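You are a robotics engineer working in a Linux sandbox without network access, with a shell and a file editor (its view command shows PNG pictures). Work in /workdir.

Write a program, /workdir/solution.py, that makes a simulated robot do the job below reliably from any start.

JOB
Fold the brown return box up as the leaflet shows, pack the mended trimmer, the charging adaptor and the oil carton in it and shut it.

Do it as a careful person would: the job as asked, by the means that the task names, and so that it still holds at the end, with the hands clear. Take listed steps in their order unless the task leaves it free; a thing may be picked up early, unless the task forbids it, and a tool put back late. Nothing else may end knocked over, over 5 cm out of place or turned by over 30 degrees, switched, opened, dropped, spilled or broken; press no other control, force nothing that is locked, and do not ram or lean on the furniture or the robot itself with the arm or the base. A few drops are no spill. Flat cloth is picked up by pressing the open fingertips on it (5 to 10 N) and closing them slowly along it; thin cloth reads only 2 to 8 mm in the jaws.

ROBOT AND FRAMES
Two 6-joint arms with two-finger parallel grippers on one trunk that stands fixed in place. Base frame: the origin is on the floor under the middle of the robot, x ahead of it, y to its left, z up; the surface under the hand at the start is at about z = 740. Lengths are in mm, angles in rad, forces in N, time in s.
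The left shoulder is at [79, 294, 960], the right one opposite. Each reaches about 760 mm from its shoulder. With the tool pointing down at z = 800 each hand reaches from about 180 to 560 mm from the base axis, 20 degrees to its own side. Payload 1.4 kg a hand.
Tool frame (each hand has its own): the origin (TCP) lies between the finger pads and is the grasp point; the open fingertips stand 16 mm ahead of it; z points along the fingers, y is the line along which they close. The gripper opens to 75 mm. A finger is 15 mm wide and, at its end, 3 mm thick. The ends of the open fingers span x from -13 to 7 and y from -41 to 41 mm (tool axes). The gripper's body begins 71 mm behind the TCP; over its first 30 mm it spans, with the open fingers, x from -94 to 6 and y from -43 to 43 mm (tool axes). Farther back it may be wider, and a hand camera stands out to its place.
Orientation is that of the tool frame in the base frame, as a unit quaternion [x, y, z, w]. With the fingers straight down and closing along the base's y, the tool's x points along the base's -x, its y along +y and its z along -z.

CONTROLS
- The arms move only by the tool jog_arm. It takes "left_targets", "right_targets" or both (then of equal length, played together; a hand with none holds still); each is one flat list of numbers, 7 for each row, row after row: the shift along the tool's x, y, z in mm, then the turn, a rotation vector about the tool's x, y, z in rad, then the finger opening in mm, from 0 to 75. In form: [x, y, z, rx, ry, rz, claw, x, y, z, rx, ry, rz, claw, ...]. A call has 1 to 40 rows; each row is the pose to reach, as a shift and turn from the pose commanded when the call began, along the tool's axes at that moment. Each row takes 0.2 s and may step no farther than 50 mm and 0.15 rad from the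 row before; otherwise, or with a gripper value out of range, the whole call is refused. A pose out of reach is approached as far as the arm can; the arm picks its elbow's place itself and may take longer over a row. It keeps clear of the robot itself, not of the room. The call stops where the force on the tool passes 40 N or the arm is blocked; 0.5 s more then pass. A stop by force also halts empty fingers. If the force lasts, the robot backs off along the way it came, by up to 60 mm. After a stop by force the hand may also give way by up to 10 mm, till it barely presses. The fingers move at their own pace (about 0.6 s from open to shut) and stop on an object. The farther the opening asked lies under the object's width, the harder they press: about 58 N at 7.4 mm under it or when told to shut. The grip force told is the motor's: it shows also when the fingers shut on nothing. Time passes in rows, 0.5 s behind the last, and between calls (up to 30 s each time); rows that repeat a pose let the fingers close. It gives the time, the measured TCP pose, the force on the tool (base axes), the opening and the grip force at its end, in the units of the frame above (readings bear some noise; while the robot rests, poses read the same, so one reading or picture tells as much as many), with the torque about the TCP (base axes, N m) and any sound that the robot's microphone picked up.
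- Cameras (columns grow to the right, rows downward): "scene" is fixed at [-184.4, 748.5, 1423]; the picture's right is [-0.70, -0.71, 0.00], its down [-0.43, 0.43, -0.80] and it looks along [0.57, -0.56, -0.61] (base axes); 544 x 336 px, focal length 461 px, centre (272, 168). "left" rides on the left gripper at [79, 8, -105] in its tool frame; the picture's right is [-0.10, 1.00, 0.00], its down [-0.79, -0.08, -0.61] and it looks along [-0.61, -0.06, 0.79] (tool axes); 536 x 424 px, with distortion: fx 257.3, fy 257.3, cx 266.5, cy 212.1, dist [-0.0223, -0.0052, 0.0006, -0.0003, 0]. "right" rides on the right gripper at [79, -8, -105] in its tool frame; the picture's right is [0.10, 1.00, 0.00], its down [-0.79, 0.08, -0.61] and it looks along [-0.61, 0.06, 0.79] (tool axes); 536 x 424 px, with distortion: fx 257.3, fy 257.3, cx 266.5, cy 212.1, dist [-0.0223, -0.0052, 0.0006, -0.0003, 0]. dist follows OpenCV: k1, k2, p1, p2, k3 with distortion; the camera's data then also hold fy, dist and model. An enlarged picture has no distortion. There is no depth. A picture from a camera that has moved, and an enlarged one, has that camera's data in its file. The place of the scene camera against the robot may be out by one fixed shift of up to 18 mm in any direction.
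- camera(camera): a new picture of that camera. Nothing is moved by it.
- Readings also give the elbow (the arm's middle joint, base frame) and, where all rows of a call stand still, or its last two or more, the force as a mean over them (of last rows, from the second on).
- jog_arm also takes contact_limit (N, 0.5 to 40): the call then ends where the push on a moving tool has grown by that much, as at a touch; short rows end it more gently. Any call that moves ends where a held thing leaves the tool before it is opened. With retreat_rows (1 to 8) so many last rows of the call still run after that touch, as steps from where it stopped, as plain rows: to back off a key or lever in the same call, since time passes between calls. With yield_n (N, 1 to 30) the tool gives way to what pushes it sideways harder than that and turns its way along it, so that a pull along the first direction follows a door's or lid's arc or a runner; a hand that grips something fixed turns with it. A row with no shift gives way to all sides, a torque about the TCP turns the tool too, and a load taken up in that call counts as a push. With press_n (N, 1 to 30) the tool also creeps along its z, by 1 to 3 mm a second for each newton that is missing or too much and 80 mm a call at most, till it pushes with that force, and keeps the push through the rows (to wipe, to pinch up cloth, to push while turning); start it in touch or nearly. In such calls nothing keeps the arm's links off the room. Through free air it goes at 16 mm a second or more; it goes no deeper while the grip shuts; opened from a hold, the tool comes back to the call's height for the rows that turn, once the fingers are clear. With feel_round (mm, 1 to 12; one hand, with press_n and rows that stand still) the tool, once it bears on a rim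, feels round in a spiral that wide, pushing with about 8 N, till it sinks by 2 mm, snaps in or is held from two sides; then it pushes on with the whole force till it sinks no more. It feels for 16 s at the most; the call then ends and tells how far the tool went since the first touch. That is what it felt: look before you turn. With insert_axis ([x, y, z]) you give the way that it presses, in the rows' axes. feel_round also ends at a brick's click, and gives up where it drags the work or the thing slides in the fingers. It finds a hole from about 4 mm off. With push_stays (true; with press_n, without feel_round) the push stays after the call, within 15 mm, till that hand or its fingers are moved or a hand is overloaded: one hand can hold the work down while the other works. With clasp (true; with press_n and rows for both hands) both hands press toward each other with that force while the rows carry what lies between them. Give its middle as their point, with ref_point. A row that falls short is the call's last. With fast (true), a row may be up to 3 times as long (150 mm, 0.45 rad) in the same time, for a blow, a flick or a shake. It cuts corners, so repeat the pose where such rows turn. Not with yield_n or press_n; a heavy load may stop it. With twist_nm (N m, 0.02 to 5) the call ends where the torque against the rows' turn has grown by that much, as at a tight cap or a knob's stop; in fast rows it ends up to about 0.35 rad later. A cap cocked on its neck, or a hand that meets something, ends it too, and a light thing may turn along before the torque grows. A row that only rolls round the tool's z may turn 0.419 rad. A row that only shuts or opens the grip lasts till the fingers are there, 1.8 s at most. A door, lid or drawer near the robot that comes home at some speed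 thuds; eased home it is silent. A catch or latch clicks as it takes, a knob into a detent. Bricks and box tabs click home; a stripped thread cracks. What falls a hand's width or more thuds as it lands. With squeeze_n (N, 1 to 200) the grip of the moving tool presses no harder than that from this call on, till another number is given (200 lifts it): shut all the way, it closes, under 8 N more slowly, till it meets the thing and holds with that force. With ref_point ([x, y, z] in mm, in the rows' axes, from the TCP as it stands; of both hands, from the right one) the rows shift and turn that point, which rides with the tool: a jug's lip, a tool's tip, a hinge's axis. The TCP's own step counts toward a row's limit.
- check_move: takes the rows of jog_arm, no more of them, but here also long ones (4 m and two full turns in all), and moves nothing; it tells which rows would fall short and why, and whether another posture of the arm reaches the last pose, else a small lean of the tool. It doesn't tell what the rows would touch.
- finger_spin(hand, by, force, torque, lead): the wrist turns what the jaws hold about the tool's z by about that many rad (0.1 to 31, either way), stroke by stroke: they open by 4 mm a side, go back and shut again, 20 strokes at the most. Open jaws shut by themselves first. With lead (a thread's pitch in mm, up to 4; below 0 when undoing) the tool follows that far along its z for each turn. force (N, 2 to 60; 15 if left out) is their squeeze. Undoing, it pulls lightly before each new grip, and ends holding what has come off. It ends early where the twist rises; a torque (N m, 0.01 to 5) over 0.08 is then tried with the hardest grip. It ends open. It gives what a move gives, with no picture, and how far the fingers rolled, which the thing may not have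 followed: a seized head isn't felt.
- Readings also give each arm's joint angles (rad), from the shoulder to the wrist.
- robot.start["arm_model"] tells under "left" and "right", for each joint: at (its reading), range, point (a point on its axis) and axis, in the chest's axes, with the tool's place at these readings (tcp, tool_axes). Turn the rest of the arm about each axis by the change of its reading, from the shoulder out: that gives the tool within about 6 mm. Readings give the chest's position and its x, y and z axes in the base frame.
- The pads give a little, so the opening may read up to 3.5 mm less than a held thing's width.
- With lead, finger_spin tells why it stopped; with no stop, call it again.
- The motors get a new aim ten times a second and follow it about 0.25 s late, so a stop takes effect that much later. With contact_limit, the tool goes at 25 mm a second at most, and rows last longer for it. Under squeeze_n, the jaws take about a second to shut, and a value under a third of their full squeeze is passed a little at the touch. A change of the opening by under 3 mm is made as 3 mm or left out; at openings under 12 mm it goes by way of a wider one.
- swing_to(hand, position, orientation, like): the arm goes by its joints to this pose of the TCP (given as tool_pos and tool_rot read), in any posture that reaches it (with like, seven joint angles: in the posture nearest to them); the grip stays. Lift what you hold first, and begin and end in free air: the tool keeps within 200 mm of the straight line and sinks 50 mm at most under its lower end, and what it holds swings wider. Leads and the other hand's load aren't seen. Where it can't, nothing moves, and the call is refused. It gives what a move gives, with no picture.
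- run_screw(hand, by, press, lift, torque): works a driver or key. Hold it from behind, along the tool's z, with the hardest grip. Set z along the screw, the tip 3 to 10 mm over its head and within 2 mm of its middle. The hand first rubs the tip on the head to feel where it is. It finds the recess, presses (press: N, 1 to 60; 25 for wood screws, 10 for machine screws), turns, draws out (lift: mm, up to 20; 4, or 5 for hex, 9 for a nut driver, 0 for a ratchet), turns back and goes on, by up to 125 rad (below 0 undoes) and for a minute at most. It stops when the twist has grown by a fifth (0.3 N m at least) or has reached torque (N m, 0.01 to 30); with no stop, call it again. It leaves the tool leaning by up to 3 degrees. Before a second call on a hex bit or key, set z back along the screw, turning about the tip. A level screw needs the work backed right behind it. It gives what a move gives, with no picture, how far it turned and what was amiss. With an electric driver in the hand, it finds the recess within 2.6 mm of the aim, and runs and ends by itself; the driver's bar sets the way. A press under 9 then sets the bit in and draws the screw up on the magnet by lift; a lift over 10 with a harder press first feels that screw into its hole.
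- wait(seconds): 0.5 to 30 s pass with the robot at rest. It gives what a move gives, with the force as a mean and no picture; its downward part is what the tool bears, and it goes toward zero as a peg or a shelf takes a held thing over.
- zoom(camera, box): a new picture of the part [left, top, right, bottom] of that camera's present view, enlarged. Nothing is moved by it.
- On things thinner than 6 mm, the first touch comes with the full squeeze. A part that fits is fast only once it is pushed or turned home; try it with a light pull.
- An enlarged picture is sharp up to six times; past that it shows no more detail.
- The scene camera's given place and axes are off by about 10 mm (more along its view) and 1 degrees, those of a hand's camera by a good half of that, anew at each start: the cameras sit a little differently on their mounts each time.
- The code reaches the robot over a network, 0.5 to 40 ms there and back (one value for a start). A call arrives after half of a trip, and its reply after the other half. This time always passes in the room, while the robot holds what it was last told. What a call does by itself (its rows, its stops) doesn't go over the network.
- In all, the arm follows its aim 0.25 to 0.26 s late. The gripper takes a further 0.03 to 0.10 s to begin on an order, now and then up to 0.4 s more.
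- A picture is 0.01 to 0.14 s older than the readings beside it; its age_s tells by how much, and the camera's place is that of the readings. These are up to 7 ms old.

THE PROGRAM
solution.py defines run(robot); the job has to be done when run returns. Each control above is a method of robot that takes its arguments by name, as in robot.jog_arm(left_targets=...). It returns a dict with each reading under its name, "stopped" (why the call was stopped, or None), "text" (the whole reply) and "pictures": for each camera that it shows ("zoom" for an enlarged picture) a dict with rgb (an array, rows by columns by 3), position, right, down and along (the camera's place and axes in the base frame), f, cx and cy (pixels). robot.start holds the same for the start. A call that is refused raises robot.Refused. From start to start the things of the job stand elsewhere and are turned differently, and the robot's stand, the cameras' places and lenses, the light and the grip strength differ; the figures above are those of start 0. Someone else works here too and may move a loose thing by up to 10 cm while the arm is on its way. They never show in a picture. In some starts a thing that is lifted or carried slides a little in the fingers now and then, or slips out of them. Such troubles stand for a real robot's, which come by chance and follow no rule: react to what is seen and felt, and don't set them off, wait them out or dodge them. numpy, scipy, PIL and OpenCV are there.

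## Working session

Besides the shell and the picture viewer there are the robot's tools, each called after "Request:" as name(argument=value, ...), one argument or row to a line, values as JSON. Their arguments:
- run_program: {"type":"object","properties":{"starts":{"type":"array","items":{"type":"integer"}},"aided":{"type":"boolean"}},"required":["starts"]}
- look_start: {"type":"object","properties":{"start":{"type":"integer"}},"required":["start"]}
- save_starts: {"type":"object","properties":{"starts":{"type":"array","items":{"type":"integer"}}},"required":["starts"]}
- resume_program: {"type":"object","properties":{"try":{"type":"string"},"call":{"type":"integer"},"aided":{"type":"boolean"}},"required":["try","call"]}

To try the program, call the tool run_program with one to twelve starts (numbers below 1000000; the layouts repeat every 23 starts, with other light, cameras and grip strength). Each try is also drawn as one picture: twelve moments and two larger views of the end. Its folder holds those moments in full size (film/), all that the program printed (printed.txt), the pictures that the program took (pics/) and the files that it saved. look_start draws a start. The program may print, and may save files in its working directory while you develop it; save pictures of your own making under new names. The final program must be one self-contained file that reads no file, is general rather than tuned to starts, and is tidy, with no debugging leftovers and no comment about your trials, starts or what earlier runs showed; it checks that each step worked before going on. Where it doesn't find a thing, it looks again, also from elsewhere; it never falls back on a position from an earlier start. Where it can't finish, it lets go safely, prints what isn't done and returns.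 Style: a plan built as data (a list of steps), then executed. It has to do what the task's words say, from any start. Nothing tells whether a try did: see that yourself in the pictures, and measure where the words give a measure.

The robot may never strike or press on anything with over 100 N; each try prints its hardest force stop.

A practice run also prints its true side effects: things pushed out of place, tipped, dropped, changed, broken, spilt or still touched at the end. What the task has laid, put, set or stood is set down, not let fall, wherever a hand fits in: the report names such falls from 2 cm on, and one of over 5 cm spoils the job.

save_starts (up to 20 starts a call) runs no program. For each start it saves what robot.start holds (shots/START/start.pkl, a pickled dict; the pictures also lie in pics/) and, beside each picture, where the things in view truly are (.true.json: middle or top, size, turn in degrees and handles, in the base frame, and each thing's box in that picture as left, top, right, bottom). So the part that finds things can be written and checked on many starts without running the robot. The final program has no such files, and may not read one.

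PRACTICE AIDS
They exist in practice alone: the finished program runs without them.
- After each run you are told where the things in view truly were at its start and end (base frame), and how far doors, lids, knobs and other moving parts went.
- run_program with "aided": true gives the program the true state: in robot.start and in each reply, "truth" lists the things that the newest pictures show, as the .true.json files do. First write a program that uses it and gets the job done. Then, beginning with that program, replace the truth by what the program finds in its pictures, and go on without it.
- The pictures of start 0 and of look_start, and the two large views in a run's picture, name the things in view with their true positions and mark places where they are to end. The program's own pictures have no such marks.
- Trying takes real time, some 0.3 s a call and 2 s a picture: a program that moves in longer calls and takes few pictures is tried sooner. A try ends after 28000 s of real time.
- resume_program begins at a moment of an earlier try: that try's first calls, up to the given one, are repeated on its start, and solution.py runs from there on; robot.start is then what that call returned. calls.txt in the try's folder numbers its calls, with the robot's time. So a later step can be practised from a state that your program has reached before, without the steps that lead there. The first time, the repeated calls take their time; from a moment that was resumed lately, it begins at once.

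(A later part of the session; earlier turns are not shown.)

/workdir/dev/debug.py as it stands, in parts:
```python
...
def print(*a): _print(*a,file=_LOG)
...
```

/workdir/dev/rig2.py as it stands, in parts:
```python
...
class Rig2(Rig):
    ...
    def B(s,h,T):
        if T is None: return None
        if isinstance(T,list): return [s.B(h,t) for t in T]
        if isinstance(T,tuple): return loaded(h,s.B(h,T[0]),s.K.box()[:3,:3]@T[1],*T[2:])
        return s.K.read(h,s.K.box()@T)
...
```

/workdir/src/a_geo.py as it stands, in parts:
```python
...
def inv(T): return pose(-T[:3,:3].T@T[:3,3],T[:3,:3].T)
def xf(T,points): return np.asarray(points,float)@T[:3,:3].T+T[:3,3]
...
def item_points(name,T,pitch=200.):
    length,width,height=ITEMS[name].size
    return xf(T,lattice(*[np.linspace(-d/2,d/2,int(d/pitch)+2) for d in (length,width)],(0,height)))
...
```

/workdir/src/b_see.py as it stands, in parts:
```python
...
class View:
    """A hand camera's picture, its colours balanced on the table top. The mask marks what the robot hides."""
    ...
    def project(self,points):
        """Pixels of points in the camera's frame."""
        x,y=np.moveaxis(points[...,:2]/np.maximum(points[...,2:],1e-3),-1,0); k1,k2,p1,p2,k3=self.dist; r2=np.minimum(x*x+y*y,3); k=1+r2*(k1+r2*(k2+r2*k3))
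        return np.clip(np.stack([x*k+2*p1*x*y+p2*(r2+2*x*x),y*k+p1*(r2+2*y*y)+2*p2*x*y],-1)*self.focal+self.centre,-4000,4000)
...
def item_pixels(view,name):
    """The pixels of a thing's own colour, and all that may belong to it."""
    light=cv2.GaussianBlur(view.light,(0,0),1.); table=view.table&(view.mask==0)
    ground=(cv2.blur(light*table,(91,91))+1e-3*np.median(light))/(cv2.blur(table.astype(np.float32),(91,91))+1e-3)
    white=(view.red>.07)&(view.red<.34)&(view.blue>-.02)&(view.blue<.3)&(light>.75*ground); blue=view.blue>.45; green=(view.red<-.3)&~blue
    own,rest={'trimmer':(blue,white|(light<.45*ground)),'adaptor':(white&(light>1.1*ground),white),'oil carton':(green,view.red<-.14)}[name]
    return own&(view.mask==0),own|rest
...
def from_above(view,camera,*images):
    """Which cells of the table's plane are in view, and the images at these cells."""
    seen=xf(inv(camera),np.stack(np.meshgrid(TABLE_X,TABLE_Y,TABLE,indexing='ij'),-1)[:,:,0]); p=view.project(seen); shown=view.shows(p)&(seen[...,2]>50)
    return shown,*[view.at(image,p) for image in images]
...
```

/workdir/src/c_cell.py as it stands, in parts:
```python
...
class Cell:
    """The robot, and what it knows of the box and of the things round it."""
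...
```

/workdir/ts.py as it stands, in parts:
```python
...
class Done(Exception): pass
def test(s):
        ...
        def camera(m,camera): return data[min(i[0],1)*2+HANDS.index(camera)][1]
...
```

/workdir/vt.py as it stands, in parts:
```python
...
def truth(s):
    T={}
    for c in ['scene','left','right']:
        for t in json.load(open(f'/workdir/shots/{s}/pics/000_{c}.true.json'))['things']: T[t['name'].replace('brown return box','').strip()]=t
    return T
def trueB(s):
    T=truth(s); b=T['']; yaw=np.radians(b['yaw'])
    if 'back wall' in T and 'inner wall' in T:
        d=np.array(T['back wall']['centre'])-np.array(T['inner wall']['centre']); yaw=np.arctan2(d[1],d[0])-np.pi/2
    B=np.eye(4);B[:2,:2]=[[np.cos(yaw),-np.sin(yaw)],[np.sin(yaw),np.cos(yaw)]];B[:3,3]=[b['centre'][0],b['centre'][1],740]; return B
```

```bash
cd /workdir; python3 ts.py 2>&1 | tail -30; python3 - <<'E'
from vt import truth
import json
T=truth(0)
for k in T:
    if k in('mended trimmer','charging adaptor','oil carton') or 'leaf' in k or 'pen' in k or 'disp' in k: print(k,T[k])
print(list(T))
E
```

```text
0 box [ 3.2  2.2 -0.4] edge 240.0 foot [[648, 73], [644, 507]] {'t': [-7, 1, 4], 'o': [3, 11, -1], 'a': [-8, -2, 2]} n 2 2s
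     l66/0.19 >67/0.19 >333/0.95 [t0.62 o0.96] r211/0.98 [t0.58 o0.91] l190/0.97 [a0.92 o0.95] r117/0.99 [a0.62 o0.95]
2 box [ 1.2 -3.   0.4] edge 170.0 foot [[548, 20], [622, 444]] {'a': [346, 288, 14], 'o': [-16, 3, 4], 't': [-1, 3, 0]} n 2 2s
     l62/0.19 >74/0.24 >266/1.00 [t0.45 a0.79 o0.97] r180/0.91 [t0.54 a0.86 o0.36] l102/0.99 [t0.63] r58/0.93 [t0.50 a0.93]
7 box [ 0.5  4.1 -0. ] edge 240.0 foot [[653, 103], [676, 532]] {'t': [19, 0, 5], 'a': [-7, -1, 1], 'o': [3, 1, 0]} n 2 2s
     l47/0.13 >53/0.16 >317/0.94 [t0.59 a0.92 o0.68] r126/0.98 [t0.48 a0.95 o0.85] l222/0.95 [t0.37 o0.93] r187/0.95 [t0.24 a0.97 o0.91]
8 box [-3.   5.   0.5] edge 285.0 foot [[683, -170], [701, 254]] {'o': [-1, 3, 1], 'a': [-17, -2, 1]} n 4 2s
     l99/0.29 >333/0.99 [t0.45 o0.94] r250/0.95 [t0.43 a0.91] l248/0.99 [t0.49 a0.01] r185/0.92 [t0.54 a0.23 o0.96] l248/0.99 [t0.50 a0.01] r185/0.92 [t0.54 a0.23 o0.97] l248/0.99 [t0.50 a0.02] r185/0.92 [t0.54 a0.23 o0.97]
10 box [1.7 4.4 0. ] edge 190.0 foot [[537, -5], [631, 415]] {'t': [-3, 4, -1], 'a': [-16, -2, -1]} n 4 2s
     l43/0.12 >43/0.13 >282/0.99 [] r242/0.99 [t0.66 a0.98] l100/1.00 [] r101/1.00 [] l100/1.00 [a0.02] r101/1.00 [] l100/1.00 [a0.02] r101/1.00 []
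11 box [-2.  -4.6  0.1] edge 275.0 foot [[780, -75], [727, 350]] {'a': [-5, -3, 0], 'o': [1, -1, 1], 't': [2, 2, -3]} n 2 1s
     l113/0.33 >340/0.97 [t0.48 a0.87 o0.65] r182/0.82 [a0.74 o0.86] l267/1.00 [t0.57 a0.93 o0.97] r153/0.91 [t0.53 a0.91 o0.92]
12 box [-2.6  5.4  0.5] edge 290.0 foot [[687, -51], [737, 376]] {'a': [-13, 1, 0], 'o': [-2, -6, 3], 't': [4, 0, -8]} n 2 2s
     l75/0.22 >85/0.24 >315/0.94 [t0.12 a0.71] r82/0.92 [a0.61 o0.93] l240/0.93 [t0.58 a0.74 o0.92] r155/0.85 [t0.53 a0.68 o0.90]
14 box [ 2.  -4.5 -0.5] edge 285.0 foot [[770, -95], [744, 330]] {'t': [4, -5, 0], 'a': [-10, 0, 2], 'o': [-1, -4, 1]} n 2 2s
     l81/0.25 >74/0.22 >327/0.98 [t0.59 a0.71 o0.78] r244/0.93 [t0.44 a0.78 o0.96] l278/0.94 [t0.51 a0.12] r232/0.93 [t0.63 a0.89]
15 box [ 2.1  3.6 -0.2] edge 190.0 foot [[643, -139], [599, 289]] {'a': [-4, -2, -1], 'o': [0, 4, 0], 't': [-2, 3, -2]} n 2 2s
     l65/0.18 >29/0.09 >318/0.96 [a0.86 o0.92] r174/0.89 [t0.60 a0.92 o0.94] l160/0.99 [a0.02 o0.47] r112/0.90 [o0.36]
16 box [ 1.9 -5.2 -0.4] edge 330.0 foot [[818, 3], [744, 432]] {'o': [0, -1, 0], 'a': [-12, 4, -2], 't': [6, 6, -2]} n 2 2s
     l35/0.10 >38/0.11 >315/0.98 [t0.47 o0.87] r239/0.94 [t0.51 a0.64 o0.92] l268/0.94 [t0.61 a0.65] r181/0.88 [t0.56 a0.56 o0.92]
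19 box [2.6 3.  0.1] edge 195.0 foot [[680, -84], [668, 340]] {'t': [9, 5, 0], 'o': [0, -1, 0], 'a': [-8, -2, 1]} n 2 2s
     l31/0.09 >53/0.16 >313/0.95 [t0.55 o0.91] r253/0.99 [t0.51 a0.98 o0.89] l126/1.00 [t0.57 a0.00] r108/0.92 [t0.56 o0.96]
20 box [0.2 0.9 0.3] edge 290.0 foot [[770, 35], [783, 455]] {'a': [-12, 3, 2], 't': [-1, -5, 2], 'o': [-1, -1, 0]} n 2 2s
     l66/0.19 >55/0.16 >351/0.97 [t0.53 a0.95] r193/0.90 [t0.66 a0.84 o0.64] l204/0.99 [t0.58 a0.03 o0.97] r106/0.92 [t0.55 a0.78 o0.92]
mended trimmer {'name': 'mended trimmer', 'centre': [333.0, -117.0, 752.0], 'size': [127.0, 33.0, 24.0], 'yaw': 14.0, 'tilt': 0, 'foot_top_z': [740.0, 764.0], 'box': [268, 67, 300, 173]}
charging adaptor {'name': 'charging adaptor', 'centre': [552.0, 30.0, 752.0], 'size': [68.0, 38.0, 25.0], 'yaw': 70.0, 'tilt': 0, 'foot_top_z': [740.0, 765.0], 'box': [323, 244, 335, 269]}
oil carton {'name': 'oil carton', 'centre': [469.0, -142.0, 752.0], 'size': [72.0, 28.0, 24.0], 'yaw': 152.0, 'tilt': 0, 'foot_top_z': [740.0, 764.0], 'box': [234, 184, 276, 230]}
['', 'mended trimmer', 'inside', 'charging adaptor', 'oil carton', 'left front ear', 'left side', 'front wall', 'wall top', 'inner wall', 'left back ear', 'back wall', 'right front ear', 'right side', 'right back ear', 'left lid wing']
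```

```bash
cd /workdir; cat > ti.py <<'E'
from ts import *
import ts
from PIL import Image
ts.V=False; tiles=[]; name=sys.argv[1]
orig=Cell.spot
def spot(c,h,names,least=.55):
    f=orig(c,h,names,0)
    if name in f and len(tiles)<32 and c.__dict__.setdefault('n',0)<3:
        c.n+=1; T,q=f[name]; v=c.views[h]; C=c.camera(h); p=v.project(xf(inv(C),item_points(name,T))); m=p.mean(0).astype(int); x0,y0=np.clip(m-70,0,v.size-140)
        own,whole=item_pixels(v,name); rgb=v.rgb; im=np.clip(rgb*150/np.percentile(v.light,85),0,255).astype(np.uint8).copy(); e=np.zeros_like(im); e[whole]=(120,120,120); e[own]=(255,255,255); e[v.mask>0]=(60,0,0)
        cv2.polylines(e,[cv2.convexHull(p.astype(np.int32))],True,(0,255,0),1); t=np.hstack([im[y0:y0+140,x0:x0+140],e[y0:y0+140,x0:x0+140]]).copy(); cv2.putText(t,'%d %s %.2f'%(S,h[0],q),(2,12),0,.45,(255,255,0)); tiles.append(t)
    return f
Cell.spot=spot; vi=View.__init__
def init(s,p,c=None): vi(s,p,c); s.rgb=np.asarray(p['rgb'],np.float32)
View.__init__=init
for S in map(int,sys.argv[2:]): test(S)
while len(tiles)%5: tiles.append(tiles[0]*0)
Image.fromarray(np.vstack([np.hstack(tiles[i:i+5]) for i in range(0,len(tiles),5)])).save('tmp/i.png')
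E
python3 ti.py trimmer 0 2 7 8 12 16 19 | cut -c1-20 >/dev/null; python3 - <<'E'
from vt import truth,trueB
import numpy as np
for s in range(23):
    T=truth(s); B=trueB(s); o=''
    for k in ('mended trimmer','charging adaptor','oil carton'):
        if k in T: o+=' | %4d %4d %4d'%(*T[k]['centre'][:2],T[k]['yaw'])
        else: o+=' |   ?           '
    print('%2d'%s,'%4d %4d %3d'%(*B[:2,3],np.degrees(np.arctan2(B[1,0],B[0,0]))),o)
E
```

```text
 0  436  260 -12  |  333 -117   14 |  552   30   70 |  469 -142  152
 1  450   99   1  |  507 -148   16 |  376 -335  177 |  569 -307  -99
 2  324  239  30  |  432    9   18 |  265 -142  -18 |  284  -58 -171
 3  354   88  -1  |  530 -230  141 |  224 -325 -150 |  383 -392 -143
 4  388  132   8  |  464 -161 -176 |  319 -219   29 |  435 -299   94
 5  380   28   4  |  527 -190 -167 |  297 -235  -32 |  384 -363   89
 6  452  115  10  |  516 -214   28 |  506 -339   -7 |  315 -275  -99
 7  480  190  -9  |  396  -81    8 |  456 -210  108 |  506  -86  -77
 8  477   83  -1  |  581 -183  -12 |  417 -340 -156 |  537 -309 -112
 9  387  118  -6  |  516 -151 -147 |  517 -331  -91 |  275 -158  -47
10  320   76   6  |  332 -225   20 |  266 -310  -21 |  188 -144 -167
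11  476  181  20  |  521  -65    6 |  495 -182  -45 |  623 -143  -60
12  510  237  41  |  590   12 -144 |  488 -143  144 |  643 -149  145
13  415   76  -4  |  373 -177 -173 |  474 -297    2 |  589 -210  174
14  529   60  29  |  603 -262   80 |  473 -240  155 |  362 -202  -33
15  392  125  37  |  301 -256   32 |  311 -131 -148 |  421 -176   94
16  489   90   7  |  567 -153 -156 |  694 -199  163 |  436 -190 -124
17  360  138  29  |  419 -252  103 |  251 -138    2 |  297 -267 -116
18  367   70   3  |  425 -163  146 |  283 -177   -9 |  330 -319 -160
19  337   33  18  |  551 -184 -124 |  330 -272   63 |  431 -226  139
20  440  207  -4  |  462  -89 -158 |  444 -212  -57 |  620  -35 -164
21  421   32  21  |  512 -218 -169 |  256 -169   86 |  369 -243 -144
22  433  194  12  |  556 -121  114 |  337 -195 -156 |  426 -115  110
```

View /workdir/tmp/i.png

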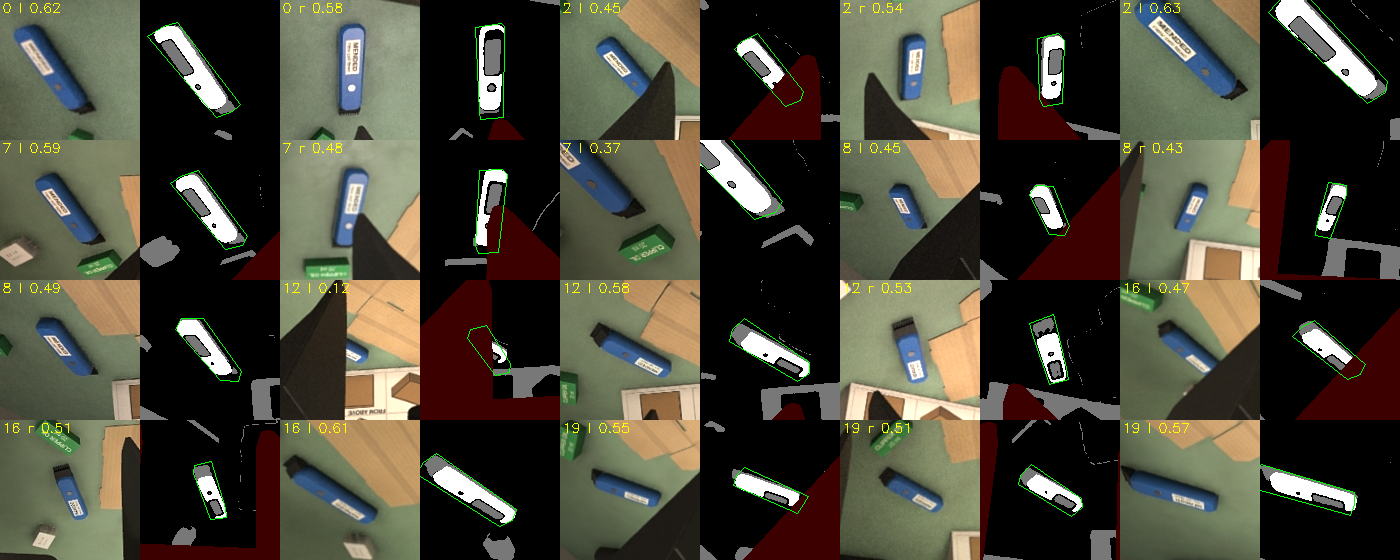

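```bash
cd /workdir; cat > tt.py <<'E'
from ts import *
import ts
from PIL import Image
ts.V=False; tiles=[]
vi=View.__init__
def init(s,p,c=None): vi(s,p,c); s.rgb=np.asarray(p['rgb'],np.float32)
View.__init__=init; ol=Cell.look
def look(c,h,*a,**k):
    r=ol(c,h,*a,**k); v=c.views[h]; shown,rgb=from_above(v,c.camera(h),v.rgb*150/np.percentile(v.light,85)); L.append((shown,rgb)); return r
Cell.look=look
for S in map(int,sys.argv[1:]):
    L=[]; c=test(S); im=np.zeros(L[0][1].shape)
    for shown,rgb in L[:4][::-1]: im[shown]=rgb[shown]
    im=cv2.resize(np.clip(im,0,255).astype(np.uint8)[::-1,::-1].copy(),None,fx=1.4,fy=1.4); cv2.putText(im,str(S),(2,14),0,.5,(255,255,0))
    for y in range(-600,700,200): cv2.line(im,(int((695-y)/5*1.4),0),(int((695-y)/5*1.4),6),(255,0,0))
    tiles.append(im)
Image.fromarray(np.vstack([np.hstack(tiles[i:i+4]) for i in range(0,len(tiles),4)])).save('tmp/i.png')
E
python3 tt.py 0 2 7 8 10 11 12 14 15 16 19 20 >/dev/null
```

```text
(no output)
```

View /workdir/tmp/i.png

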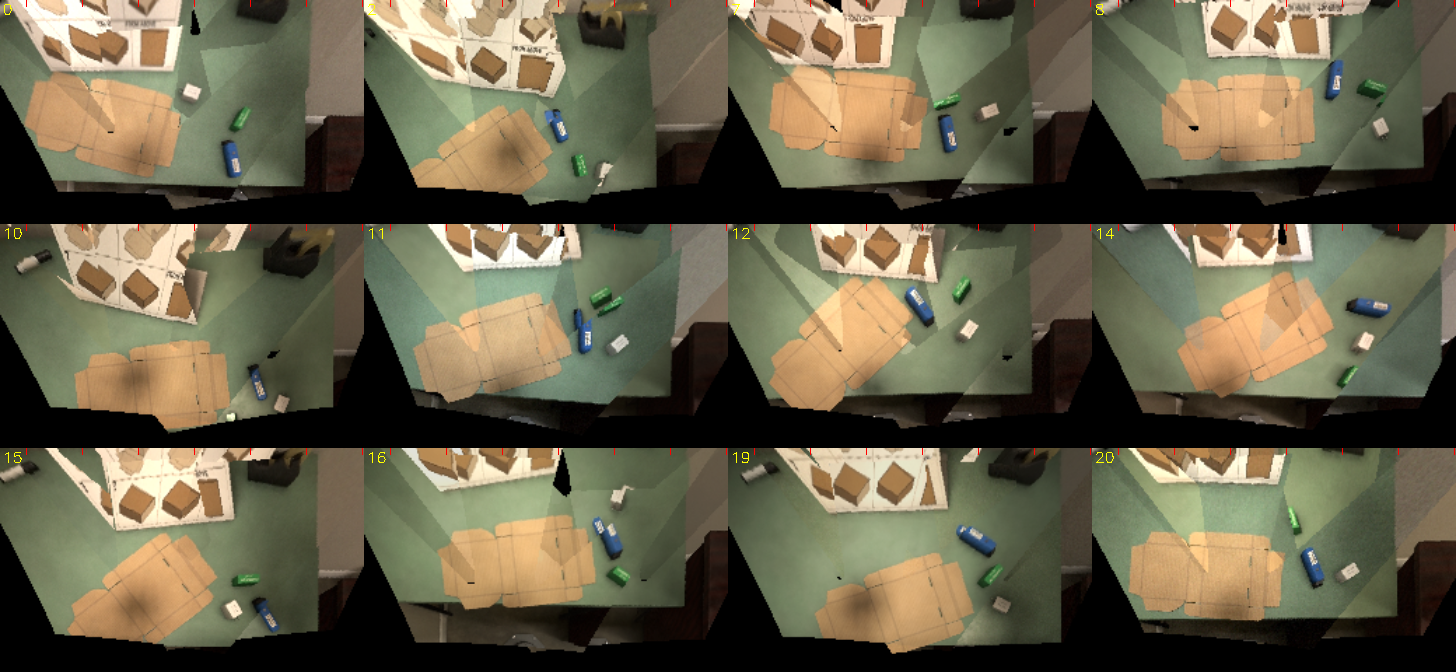

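```bash
cd /workdir; ls runs | sed -n 40,64p | tr '\n' ' '; for r in 046 047 049 050; do echo "== $r"; cut -c1-130 runs/${r}*/log.txt | head -48; done
```

```text
041_start13 042_start13 043_start13 044_start13 045_start13 046_start13 047_start13 048_start13 049_start13 050_start13 051_start13 052_start13 053_start13 054_start13 055_start13 056_start13 057_start13 058_start13 059_start13 060_start13 061_start13 062_start13 063_start13 064_start0 064_start10 == 046
  plan right [-55, 1, 34] | (80, 60, 0) spare 8 0.3s
  plan right [-55, 1, 34] | ((0, 60), 0, 0) spare 9 0.8s
   > [ -55. -122.   31.] lag [1. 3. 0.] push [ 1.  1. -1.] w 75 ffe=86
   > [ -55. -116.   36.] lag [1. 1. 3.] push [ 0.  1. -0.] w 75 
   > [ -55. -108.   42.] lag [0. 1. 2.] push [0. 1. 0.] w 75 front=58
   > [-55. -99.  45.] lag [0. 1. 1.] push [0. 1. 0.] w 60 front=71
   > [-55. -90.  47.] lag [ 1.  3. -0.] push [ 1.  2. -1.] w 46 nfe=88 front=82 ffe=88
   > [-55. -53.  60.] lag [-1.  2. -2.] push [ 1.  3. -2.] w 39 front=84
   > [-55. -53.  52.] lag [-2. -2. -3.] push [ 1.  4. -4.] w 36 nfe=90 inner=99 front=90 ffe=90
   > [-55. -56.  43.] lag [-2. -3. -5.] push [ 3.  6. -9.] w 34 top=4 inner=105
   > [-55. -60.  36.] lag [-3. -3. -8.] push [  3.   5. -10.] w 29 box 401,128,1 y-2 t0 top=6 inner=111 near=82 far=82
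   > [-55. -66.  30.] lag [ -3.  -3. -11.] push [  3.   4. -10.] w 24 top=10 inner=119 near=84 far=84
   > [-55. -74.  27.] lag [ -4.  -3. -13.] push [  3.   3. -10.] w 17 top=16 inner=127 near=86 far=86
   > [-55. -78.  22.] lag [ -5.  -5. -17.] push [  3.   3. -10.] w 17 box 402,128,1 y-2 t0 
   > [-55. -78.  22.] lag [ -5.  -4. -17.] push [  3.   3. -10.] w 14 top=24
    pinch r tip [-50. -75.  39.] F [-6. -4. 17.] w 13.7 g 27
  PEEK  t731 
== 047
  plan right [-55, 1, 24] | (80, 60, 0) spare 8 0.2s
  plan right [-55, 1, 24] | ((0, 60), 30, 0) spare 7 0.8s
   > [ -55. -122.   31.] lag [ 1.  3. -0.] push [ 0.  1. -1.] w 75 ffe=86
   > [ -55. -116.   36.] lag [-1.  0.  0.] push [ 0.  1. -1.] w 75 
   > [ -55. -108.   42.] lag [0. 1. 2.] push [ 0.  2. -0.] w 75 front=57
   > [-55. -99.  45.] lag [ 0. -0. -0.] push [ 0.  2. -0.] w 60 front=72
   > [-55. -90.  47.] lag [ 1.  2. -1.] push [ 1.  3. -1.] w 46 nfe=88 front=82 ffe=88
   > [-55. -45.  60.] lag [-1.  2. -2.] push [ 1.  4. -2.] w 46 front=85
   > [-55. -45.  49.] lag [-2. -3. -2.] push [ 1.  4. -4.] w 46 nfe=90 inner=100 front=90 ffe=90
   > [-55. -49.  39.] lag [-2. -3. -5.] push [ 2.  5. -9.] w 42 inner=107 top=4
   > [-55. -54.  30.] lag [-2. -3. -7.] push [  3.   6. -13.] w 35 inner=115 top=8 near=83 far=83
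   > [-55. -62.  23.] lag [ -2.  -3. -10.] push [  3.   5. -14.] w 27 top=15 inner=121 near=85 far=85
   > [-55. -71.  19.] lag [ -3.  -3. -11.] push [  3.   4. -14.] w 18 box 402,128,1 y-2 t0 top=30 inner=125 near=87 far=87
    pinch r tip [-52. -77.  29.] F [-4. -6.  9.] w 8.6 g 33
  PEEK  t724 top=53
   > [-55. -78.  20.] lag [-3. -3. -8.] push [  2.   3. -11.] w 11 top=50 inner=122
    loose r tip [-52. -76.  28.] F [-3. -4. 12.] w 11.0 g 8
  PEEK  t728 
MARK pinched 737.9
   > [ 80. -80.  66.] lag [1. 0. 0.] push [ 1. -0. -2.] w 0 top=52
    down 6 l tip [ 78. -77.  56.] F [-1.  0.  5.] w 0.0 g 42
  PEEK  t745 
  PEEK  t745 
     r tip [-52. -75.  24.] F [-1. -1.  8.] w 10.6 g 5
    down 12 l tip [ 78. -77.  54.] F [-2.  1. 11.] w 0.0 g 41
  PEEK  t748 inner=120 top=56
  PEEK  t748 
     r tip [-52. -75.  21.] F [-0. -1.  7.] w 10.3 g 5
  STOP t751 stopped in row 11 (right hand): the held thing left the tool; the commanded pose is now the measured one []
    down 17 l tip [ 79. -80.  58.] F [0. 1. 1.] w 0.0 g 42
  PEEK  t751 box 402,127,2 y-2 t0 top=58
  PEEK  t751 
     r tip [-50. -76.  19.] F [-0.  1.  0.] w 10.1 g 3
    down 22 l tip [ 77. -77.  50.] F [-1. -1. 21.] w 0.0 g 42
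  PEEK  t757 box 402,127,1 y-2 t0 inner=119
  PEEK  t757 
     r tip [-51. -76.  19.] F [0. 0. 1.] w 9.8 g 1
    down 26 l tip [ 75. -76.  47.] F [-0. -1. 24.] w 0.0 g 41
  PEEK  t759 inner=114 top=65
  PEEK  t759 
     r tip [-51. -76.  19.] F [0. 0. 0.] w 9.8 g 1
  NOTE t762 None ['heard: click, click']
    down 30 l tip [ 75. -75.  42.] F [ 1. -2. 28.] w 0.0 g 42
  PEEK  t762 inner=100 top=80 far=89 near=89
  PEEK  t762 
     r tip [-51. -76.  19.] F [1. 0. 1.] w 9.8 g 1
  PEEK  t767 box 402,128,1 y-2 t0 
  PEEK  t767 
== 049
  plan left [0, 1, 0, 44.0] | None spare 17 0.5s
  SET flap 0.0 
d 5 dip -2.6 sq 12 P 17 | r-2.3 a0.1 w35.8 g13 d7.2 z0.2 | r3.0 a5.3 w35.8 g12 d5.4 z0.9 | r12.0 a0.1 w33.1 g0 d5.1 z1.1
d 5 dip -5 sq 12 P 17 | r-3.6 a0.0 w36.7 g10 d8.7 z-0.3 | r3.4 a6.8 w36.6 g10 d6.1 z0.5 | r11.4 a14.4 w36.6 g9 d4.9 z1.0
d 5 dip -5 sq 8 P 17 | r-3.4 a0.1 w35.5 g12 d9.8 z0.3 | r3.6 a7.0 w35.4 g11 d7.1 z1.1 | r12.7 a0.1 w29.9 g0 d6.9 z1.2
d 5 dip -7 sq 8 P 17 | r-4.3 a0.0 w30.8 g0 d16.9 z0.5 | r5.2 a0.0 w30.7 g0 d13.9 z0.8 | r13.6 a0.0 w30.5 g0 d13.1 z0.9
d 3 dip -5 sq 8 P 17 | r-3.5 a0.0 w37.6 g8 d7.7 z0.4 | r3.5 a6.8 w37.6 g7 d5.4 z0.7 | r12.0 a14.6 w37.4 g7 d4.0 z1.5
d 1 dip -5 sq 8 P 17 | r-3.4 a0.0 w38.8 g8 d7.2 z0.4 | r3.8 a7.1 w38.6 g7 d4.6 z0.8 | r12.3 a15.7 w38.6 g7 d3.6 z1.0
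d -3 dip -5 sq 8 P 17 | r-2.8 a0.3 w41.6 g8 d5.1 z0.4 | r4.6 a7.8 w41.4 g6 d2.7 z0.9 | r13.2 a16.3 w39.8 g10 d2.7 z0.8
d 3 dip -5 sq 6 P 17 | r-3.5 a0.7 w37.6 g8 d9.3 z0.5 | r3.9 a7.9 w37.4 g7 d6.7 z1.0 | r12.6 a16.4 w37.4 g7 d5.6 z1.5
d 3 dip -7 sq 10 P 17 | r-4.2 a0.1 w33.2 g1 d15.2 z-0.1 | r5.4 a0.1 w32.9 g0 d12.0 z0.4 | r14.2 a0.1 w32.6 g0 d11.4 z0.7
box 402,139,1 y-2 t0 
== 050
  plan left [225, 1, 0, 44.0] | None spare 13 0.9s
  SET near wing 0.4 
    edge 0.8 l tip [-105.  228.    0.] F [ 3. -1. 11.] w 41.2 g 6
  PEEK roll 44 w 30.2 grip 0.1 t788 box 401,129,2 y-2 t0 
  SET near wing 0.1 
    edge 2.4 l tip [-107.  228.    0.] F [ 1. -0. 13.] w 39.6 g 6
  PEEK roll 44 w 31.7 grip 0.0 t806 box 399,130,2 y-1 t0 
  SET near wing 0.1 box 399,130,1 y-1 t0 
    edge 5.0 l tip [-110.  226.    0.] F [ 1.  0. 13.] w 37.0 g 12
    edge 7.4 l tip [-108.  229.    2.] F [ 2. -1. 17.] w 34.6 g 0
    edge 7.1 l tip [-104.  229.    2.] F [ 2.  1. 17.] w 34.9 g 0
    edge 7.4 l tip [-101.  229.    2.] F [ 2. -0. 19.] w 34.6 g 0
  PEEK roll 44 w 31.0 grip 0.1 t855 box 395,132,2 y0 t0 
  SET near wing 0.1 box 395,132,2 y-1 t0 
    edge 4.3 l tip [-107.  227.    1.] F [ 0.  0. 14.] w 37.7 g 9
  PEEK roll 44 w 32.5 grip 0.0 t876 box 393,133,2 y0 t0 
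  SET near wing 0.1 
    edge 5.0 l tip [-109.  228.    1.] F [ 1. -1. 11.] w 37.0 g 8
    edge 7.3 l tip [-108.  230.    2.] F [ 2.  0. 18.] w 34.7 g 0
    edge 7.4 l tip [-105.  229.    2.] F [ 2.  0. 18.] w 34.6 g 0
    edge 7.7 l tip [-102.  229.    2.] F [ 4.  0. 16.] w 34.3 g 0
  PEEK roll 44 w 30.8 grip 0.0 t920 box 390,135,2 y1 t0 
  SET near wing 0.1 box 390,135,2 y0 t0 
    edge -5.8 l tip [-104.  227.    1.] F [ 0. -3. 12.] w 47.8 g 5
    edge 7.2 l tip [-113.  227.    1.] F [ 1.  0. 10.] w 34.8 g 10
    edge -1.4 l tip [-106.  229.    1.] F [ 3. -1. 13.] w 43.4 g 6
  PEEK roll 44 w 32.2 grip 0.0 t954 box 386,137,2 y1 t0 nw=10
  SET near wing 10.3 
    edge 1.2 l tip [-105.  229.    0.] F [ 0. -0. 11.] w 40.8 g 7
  PEEK roll 44 w 38.2 grip 10.4 t976 box 383,137,2 y1 t0 nw=58
  SET near wing 28.4 nw=28
    over 132 32 24 l tip [-79. 230.  11.] F [ 0.  1. 11.] w 24.7 g 7
  PEEK  t998 box 392,137,2 y-1 t0 nw=81
  look l BAD 19 81 est [381.4 133.9   0.9] | box 394,135,2 y-2 t0 nw=42
  SET near wing 41.8 
    over 132 37 28 l tip [-77. 228.   3.] F [-1.  0.  6.] w 27.6 g 2
  PEEK  t1024 box 397,134,2 y-4 t0 nw=97
  look l BAD 24 80 est [390.3 133.4  -2.3] | box 397,133,2 y-5 t0 nw=55
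  SET near wing 54.9 
    over 166 45 19 l tip [-71. 230.   3.] F [ 1.  1. 10.] w 20.5 g 3
  PEEK  t1053 box 397,133,2 y-6 t0 nw=115
  SET near wing 65.3 nw=65
    over 173 50 20 l tip [-69. 229.   4.] F [ 2.  0. 12.] w 19.4 g 3
  PEEK  t1084 box 395,134,2 y-6 t0 nw=145
  SET near wing 84.8 box 396,133,2 y-6 t0 nw=85
MARK nearwing 1093.5
  plan left [225, 1, 0, 44.0] | None spare 17 0.4s
  SET far wing 0.6 
```

```bash
cd /workdir; for r in 039 040 041 042 043 044 045; do echo "== $r"; grep -v "   >" runs/${r}*/log.txt | cut -c1-130 | head -16; done; cat dev/e2[0-2].py; echo; grep -v "   >" runs/060*/log.txt | cut -c1-110 | head -70
```

```text
== 039
  plan right [0, 90, 10, 0] | ((0, 25), 60, 20) spare 21 1.7s
  PEEK  t613 
  SET inner inner=91 top=1
MARK hem 619.8
  plan right [0, 1, 0] | ((0, 45), 60, 0) spare 10 0.9s
    pinch r tip [  5. -67.  57.] F [ 2. -0. 20.] w 0.0 g 37
  PEEK  t673 inner=98 front=90
MARK pinched 673.7
    down 8 r tip [  5. -67.  57.] F [-1. -2. 16.] w 0.0 g 37
  PEEK  t676 
  PEEK  t676 
    down 16 r tip [  5. -68.  56.] F [-2. -3. 23.] w 0.0 g 37
  PEEK  t679 inner=100
  PEEK  t679 
    down 24 r tip [  2. -70.  48.] F [ 1.  0. 31.] w 0.0 g 36
  PEEK  t682 
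== 040
  plan right [0, 1, 0] | ((0, 45), 60, 0) spare 10 1.4s
    pinch r tip [  0. -73.  38.] F [-2. -2. 13.] w 11.8 g 41
  PEEK  t725 top=34
MARK pinched 725.6
    down 8 r tip [ -0. -73.  39.] F [-1. -2. 10.] w 10.6 g 34
  PEEK  t728 top=40 inner=125
  PEEK  t728 
    down 16 r tip [ -0. -75.  36.] F [ 1. -1. 17.] w 8.2 g 54
  PEEK  t731 top=52 near=88 far=88
  PEEK  t731 
    down 24 r tip [ -1. -77.  33.] F [-1. -1. 27.] w 8.0 g 54
  PEEK  t734 top=56 inner=123
  PEEK  t734 
  STOP t735 stopped in row 2 (right hand): the force on the tool passed its limit at 40 N (the readings are from after the stop); 
  PEEK  t738 box 403,113,1 y-2 t0 inner=88 top=26 front=52 nfe=85 nbe=83 near=84 far=83
  PEEK  t738 
== 041
  plan right [-20, -1, -1] | ((0, 120), 90, -20) spare 17 1.7s
    down 4 r tip [ 19. -79.  60.] F [-0. -3.  5.] w 74.5 g 0
  PEEK  t767 
  PEEK  t767 
    down 10 r tip [ 18. -79.  55.] F [-0. -3.  9.] w 74.3 g 0
  PEEK  t770 top=28 front=87 nfe=89
  PEEK  t770 
    down 12 r tip [ 19. -75.  54.] F [-1. -1. 12.] w 74.4 g 0
  PEEK  t773 top=30 front=91 nfe=94 ffe=94
  PEEK  t773 
    down 18 r tip [ 19. -75.  53.] F [ 1.  0. 17.] w 74.3 g 0
  PEEK  t776 top=31
  PEEK  t776 
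    down 24 r tip [ 18. -75.  51.] F [-1. -1. 22.] w 74.3 g 0
  PEEK  t778 top=34
  PEEK  t778 
== 042
  plan left [-20, -1, 12, 44.0] | None spare 3 0.6s
  SET top 0.2 box 401,113,2 y-1 t0 nfe=85 ffe=86 near=80 far=80 nbe=85 fbe=84
    shut l tip [ -25. -137.   -1.] F [ 2. -3. 15.] w 56.5 g 8
  PEEK roll 44 w 24.5 grip 0.0 t558 box 398,119,2 y-2 t0 inner=4
  look l BAD 44 110 est [399.7 108.2  -0.9] | box 399,135,2 y-2 t0 
  SET top 3.3 
    shut l tip [ -25. -137.   -0.] F [-0. -1. 15.] w 57.4 g 9
  PEEK roll 44 w 29.4 grip 0.0 t574 box 397,141,2 y-2 t0 inner=10
  look l BAD 37 112 est [397.7 131.4  -1.8] | box 398,152,2 y-2 t0 
  SET top 9.4 
    shut l tip [ -26. -137.   -0.] F [ 1. -2. 14.] w 56.8 g 8
  PEEK roll 44 w 41.2 grip 8.1 t596 box 397,158,1 y-3 t0 inner=48 top=10
  look l BAD 35 114 est [396.9 148.1  -2.2] | box 397,168,2 y-3 t0 inner=23 top=-0
  SET top 23.299999999999997 
MARK lifted 601.0
  plan right [-20, 90, 10, 0] | ((0, 45), 0, 20) spare 18 1.4s
== 043
  PEEK  t0 box 415,76,1 y-4 t0 
mounted {'left', 'right'}
  plan left [30, 90, -10, 0] | ((-75, 0), 60, 36) spare 13 0.7s
  PEEK  t36 
  SET far 
  PEEK  t80 
  SET far 
MARK far 86.2
  plan left [30, -90, 0, 28] | ((30, -35), -60, -20) spare 19 1.6s
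  PEEK  t126 
  SET near 
  PEEK  t168 
  SET near 
MARK sides 175.3
== 044
  PEEK  t0 box 415,76,1 y-4 t0 
mounted {'right', 'left'}
  plan left [60, -1, 0, 44.0] | None spare 1 1.2s
  SET far 0.0 
    shut l tip [104.  60.  -2.] F [ 2.  1. 16.] w 48.1 g 8
  PEEK roll 44 w 46.6 grip 8.4 t26 far=44
  SET far 19.9 box 411,76,1 y-4 t0 far=20
    shut l tip [101.  62.  -3.] F [ 1. -1. 14.] w 46.1 g 15
  PEEK roll 44 w 43.0 grip 7.4 t49 far=67
  SET far 36.2 box 408,76,1 y-4 t0 far=36
    shut l tip [98. 62. -2.] F [-4.  1. 16.] w 29.4 g 4
    clamp l tip [100.  61.   1.] F [ 2. -1.  9.] w 2.2 g 54
  PEEK roll 44 w 3.4 grip 53.6 t71 box 402,79,1 y-4 t0 far=126
  SET far 72.0 box 399,78,1 y-4 t0 far=72
    over 163 52 20 26 l tip [56. 63.  0.] F [ 4. -0. 12.] w 25.9 g 4
  PEEK  t92 box 393,78,1 y-3 t0 far=132
== 045
  PEEK  t0 box 415,76,1 y-4 t0 
mounted {'right', 'left'}
  plan left [60, -1, 0, 44.0] | None spare 1 1.1s
  SET far 0.0 
    shut l tip [106.  61.  -2.] F [ 2. -1. 15.] w 45.2 g 10
  PEEK roll 44 w 0.0 grip 0.6 t24 box 418,77,1 y-4 t0 
  look l BAD 31 143 est [414.9  74.   -4.4] | box 398,78,1 y-4 t0 
  SET far 0.1 
    shut l tip [103.  62.  -2.] F [ 2. -0. 15.] w 49.9 g 8
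  PEEK roll 44 w 46.3 grip 7.4 t47 far=45
  SET far 21.6 box 393,78,1 y-4 t0 far=22
    shut l tip [103.  61.  -2.] F [ 1. -1. 16.] w 45.8 g 14
  PEEK roll 44 w 44.6 grip 7.7 t67 box 394,79,1 y-4 t0 far=65
  SET far 34.8 box 389,79,1 y-4 t0 far=35
    shut l tip [100.  62.  -1.] F [ 3. -0. 16.] w 29.8 g 4
    clamp l tip [100.  60.   1.] F [ 3. -1.  8.] w 2.2 g 55
def run(robot):
    c=begin(robot); c.K.x[1]-=14; press_rim(c); c.mark('rim')
def run(robot):
    c=begin(robot); lift_hem(c); c.mark('lifted'); crease_hem(c); c.mark('hem')
def run(robot):
    c=begin(robot)
    sweep(c,'far',[38,165],[(u,v) for u in (-50,-75,-25) for v in (0,35,-35)]); c.mark('far')
    sweep(c,'near',[38,165],[(u,v) for u in (30,0,50) for v in (0,35,-35,60,-60)]); c.mark('sides')

  plan left [225, 1, 0, 44.0] | None spare -7 1.4s
  SET near wing 68.1 box 402,147,1 y3 t0 flap=69
    over 147 50 30 l tip [-59. 229.   3.] F [ 0. -0.  8.] w 28.4 g 1
  PEEK  t1192 box 402,148,2 y3 t0 nw=131 flap=68
  SET near wing 76.8 box 402,148,1 y3 t0 nw=77
  plan left [225, 1, 0, 44.0] | None spare 17 0.8s
  SET far wing 71.3 
    over 147 50 30 l tip [ 46. 225.   0.] F [ 2. -1.  8.] w 28.8 g 0
  PEEK  t1226 box 402,148,2 y3 t0 fw=141
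  SET far wing 82.8 box 400,148,1 y4 t0 fw=83
MARK creased 1233.7
  plan left [1, -1, 235, 0, 48] | (-30, 1, 0, 27) spare 23 0.2s
    hold r tip [-32. -83.  49.] F [-4. -3. 14.] w 0.0 g 37
  PEEK  t1248 
    grip l tip [ 96. 233.   9.] F [-0.  0.  1.] w 2.6 g 17
  PEEK  t1262 box 401,148,2 y3 t0 fw=96 lid=6 fbe=86 back=47
  PEEK  t1265 box 401,148,1 y3 t0 lid=-1 fbe=84 back=21
  PEEK  t1267 fw=83 back=16
  PEEK  t1268 
  PEEK  t1268 
MARK lifted 1269.3
(0, 0, 48, 34, 0) -1.9747178506949927
  PEEK 86+34 push [ 0.2 -0.3  0.7] t1287 box 401,149,1 y3 t0 back=7 lid=-3
  PEEK  t1287 
  PEEK 85+46 push [ 0.2 -0.8 -0. ] t1288 
  PEEK  t1288 
  PEEK 87+57 push [ 0.2 -1.3 -0.7] t1290 
  PEEK  t1290 
MARK ajar 1290.8
```

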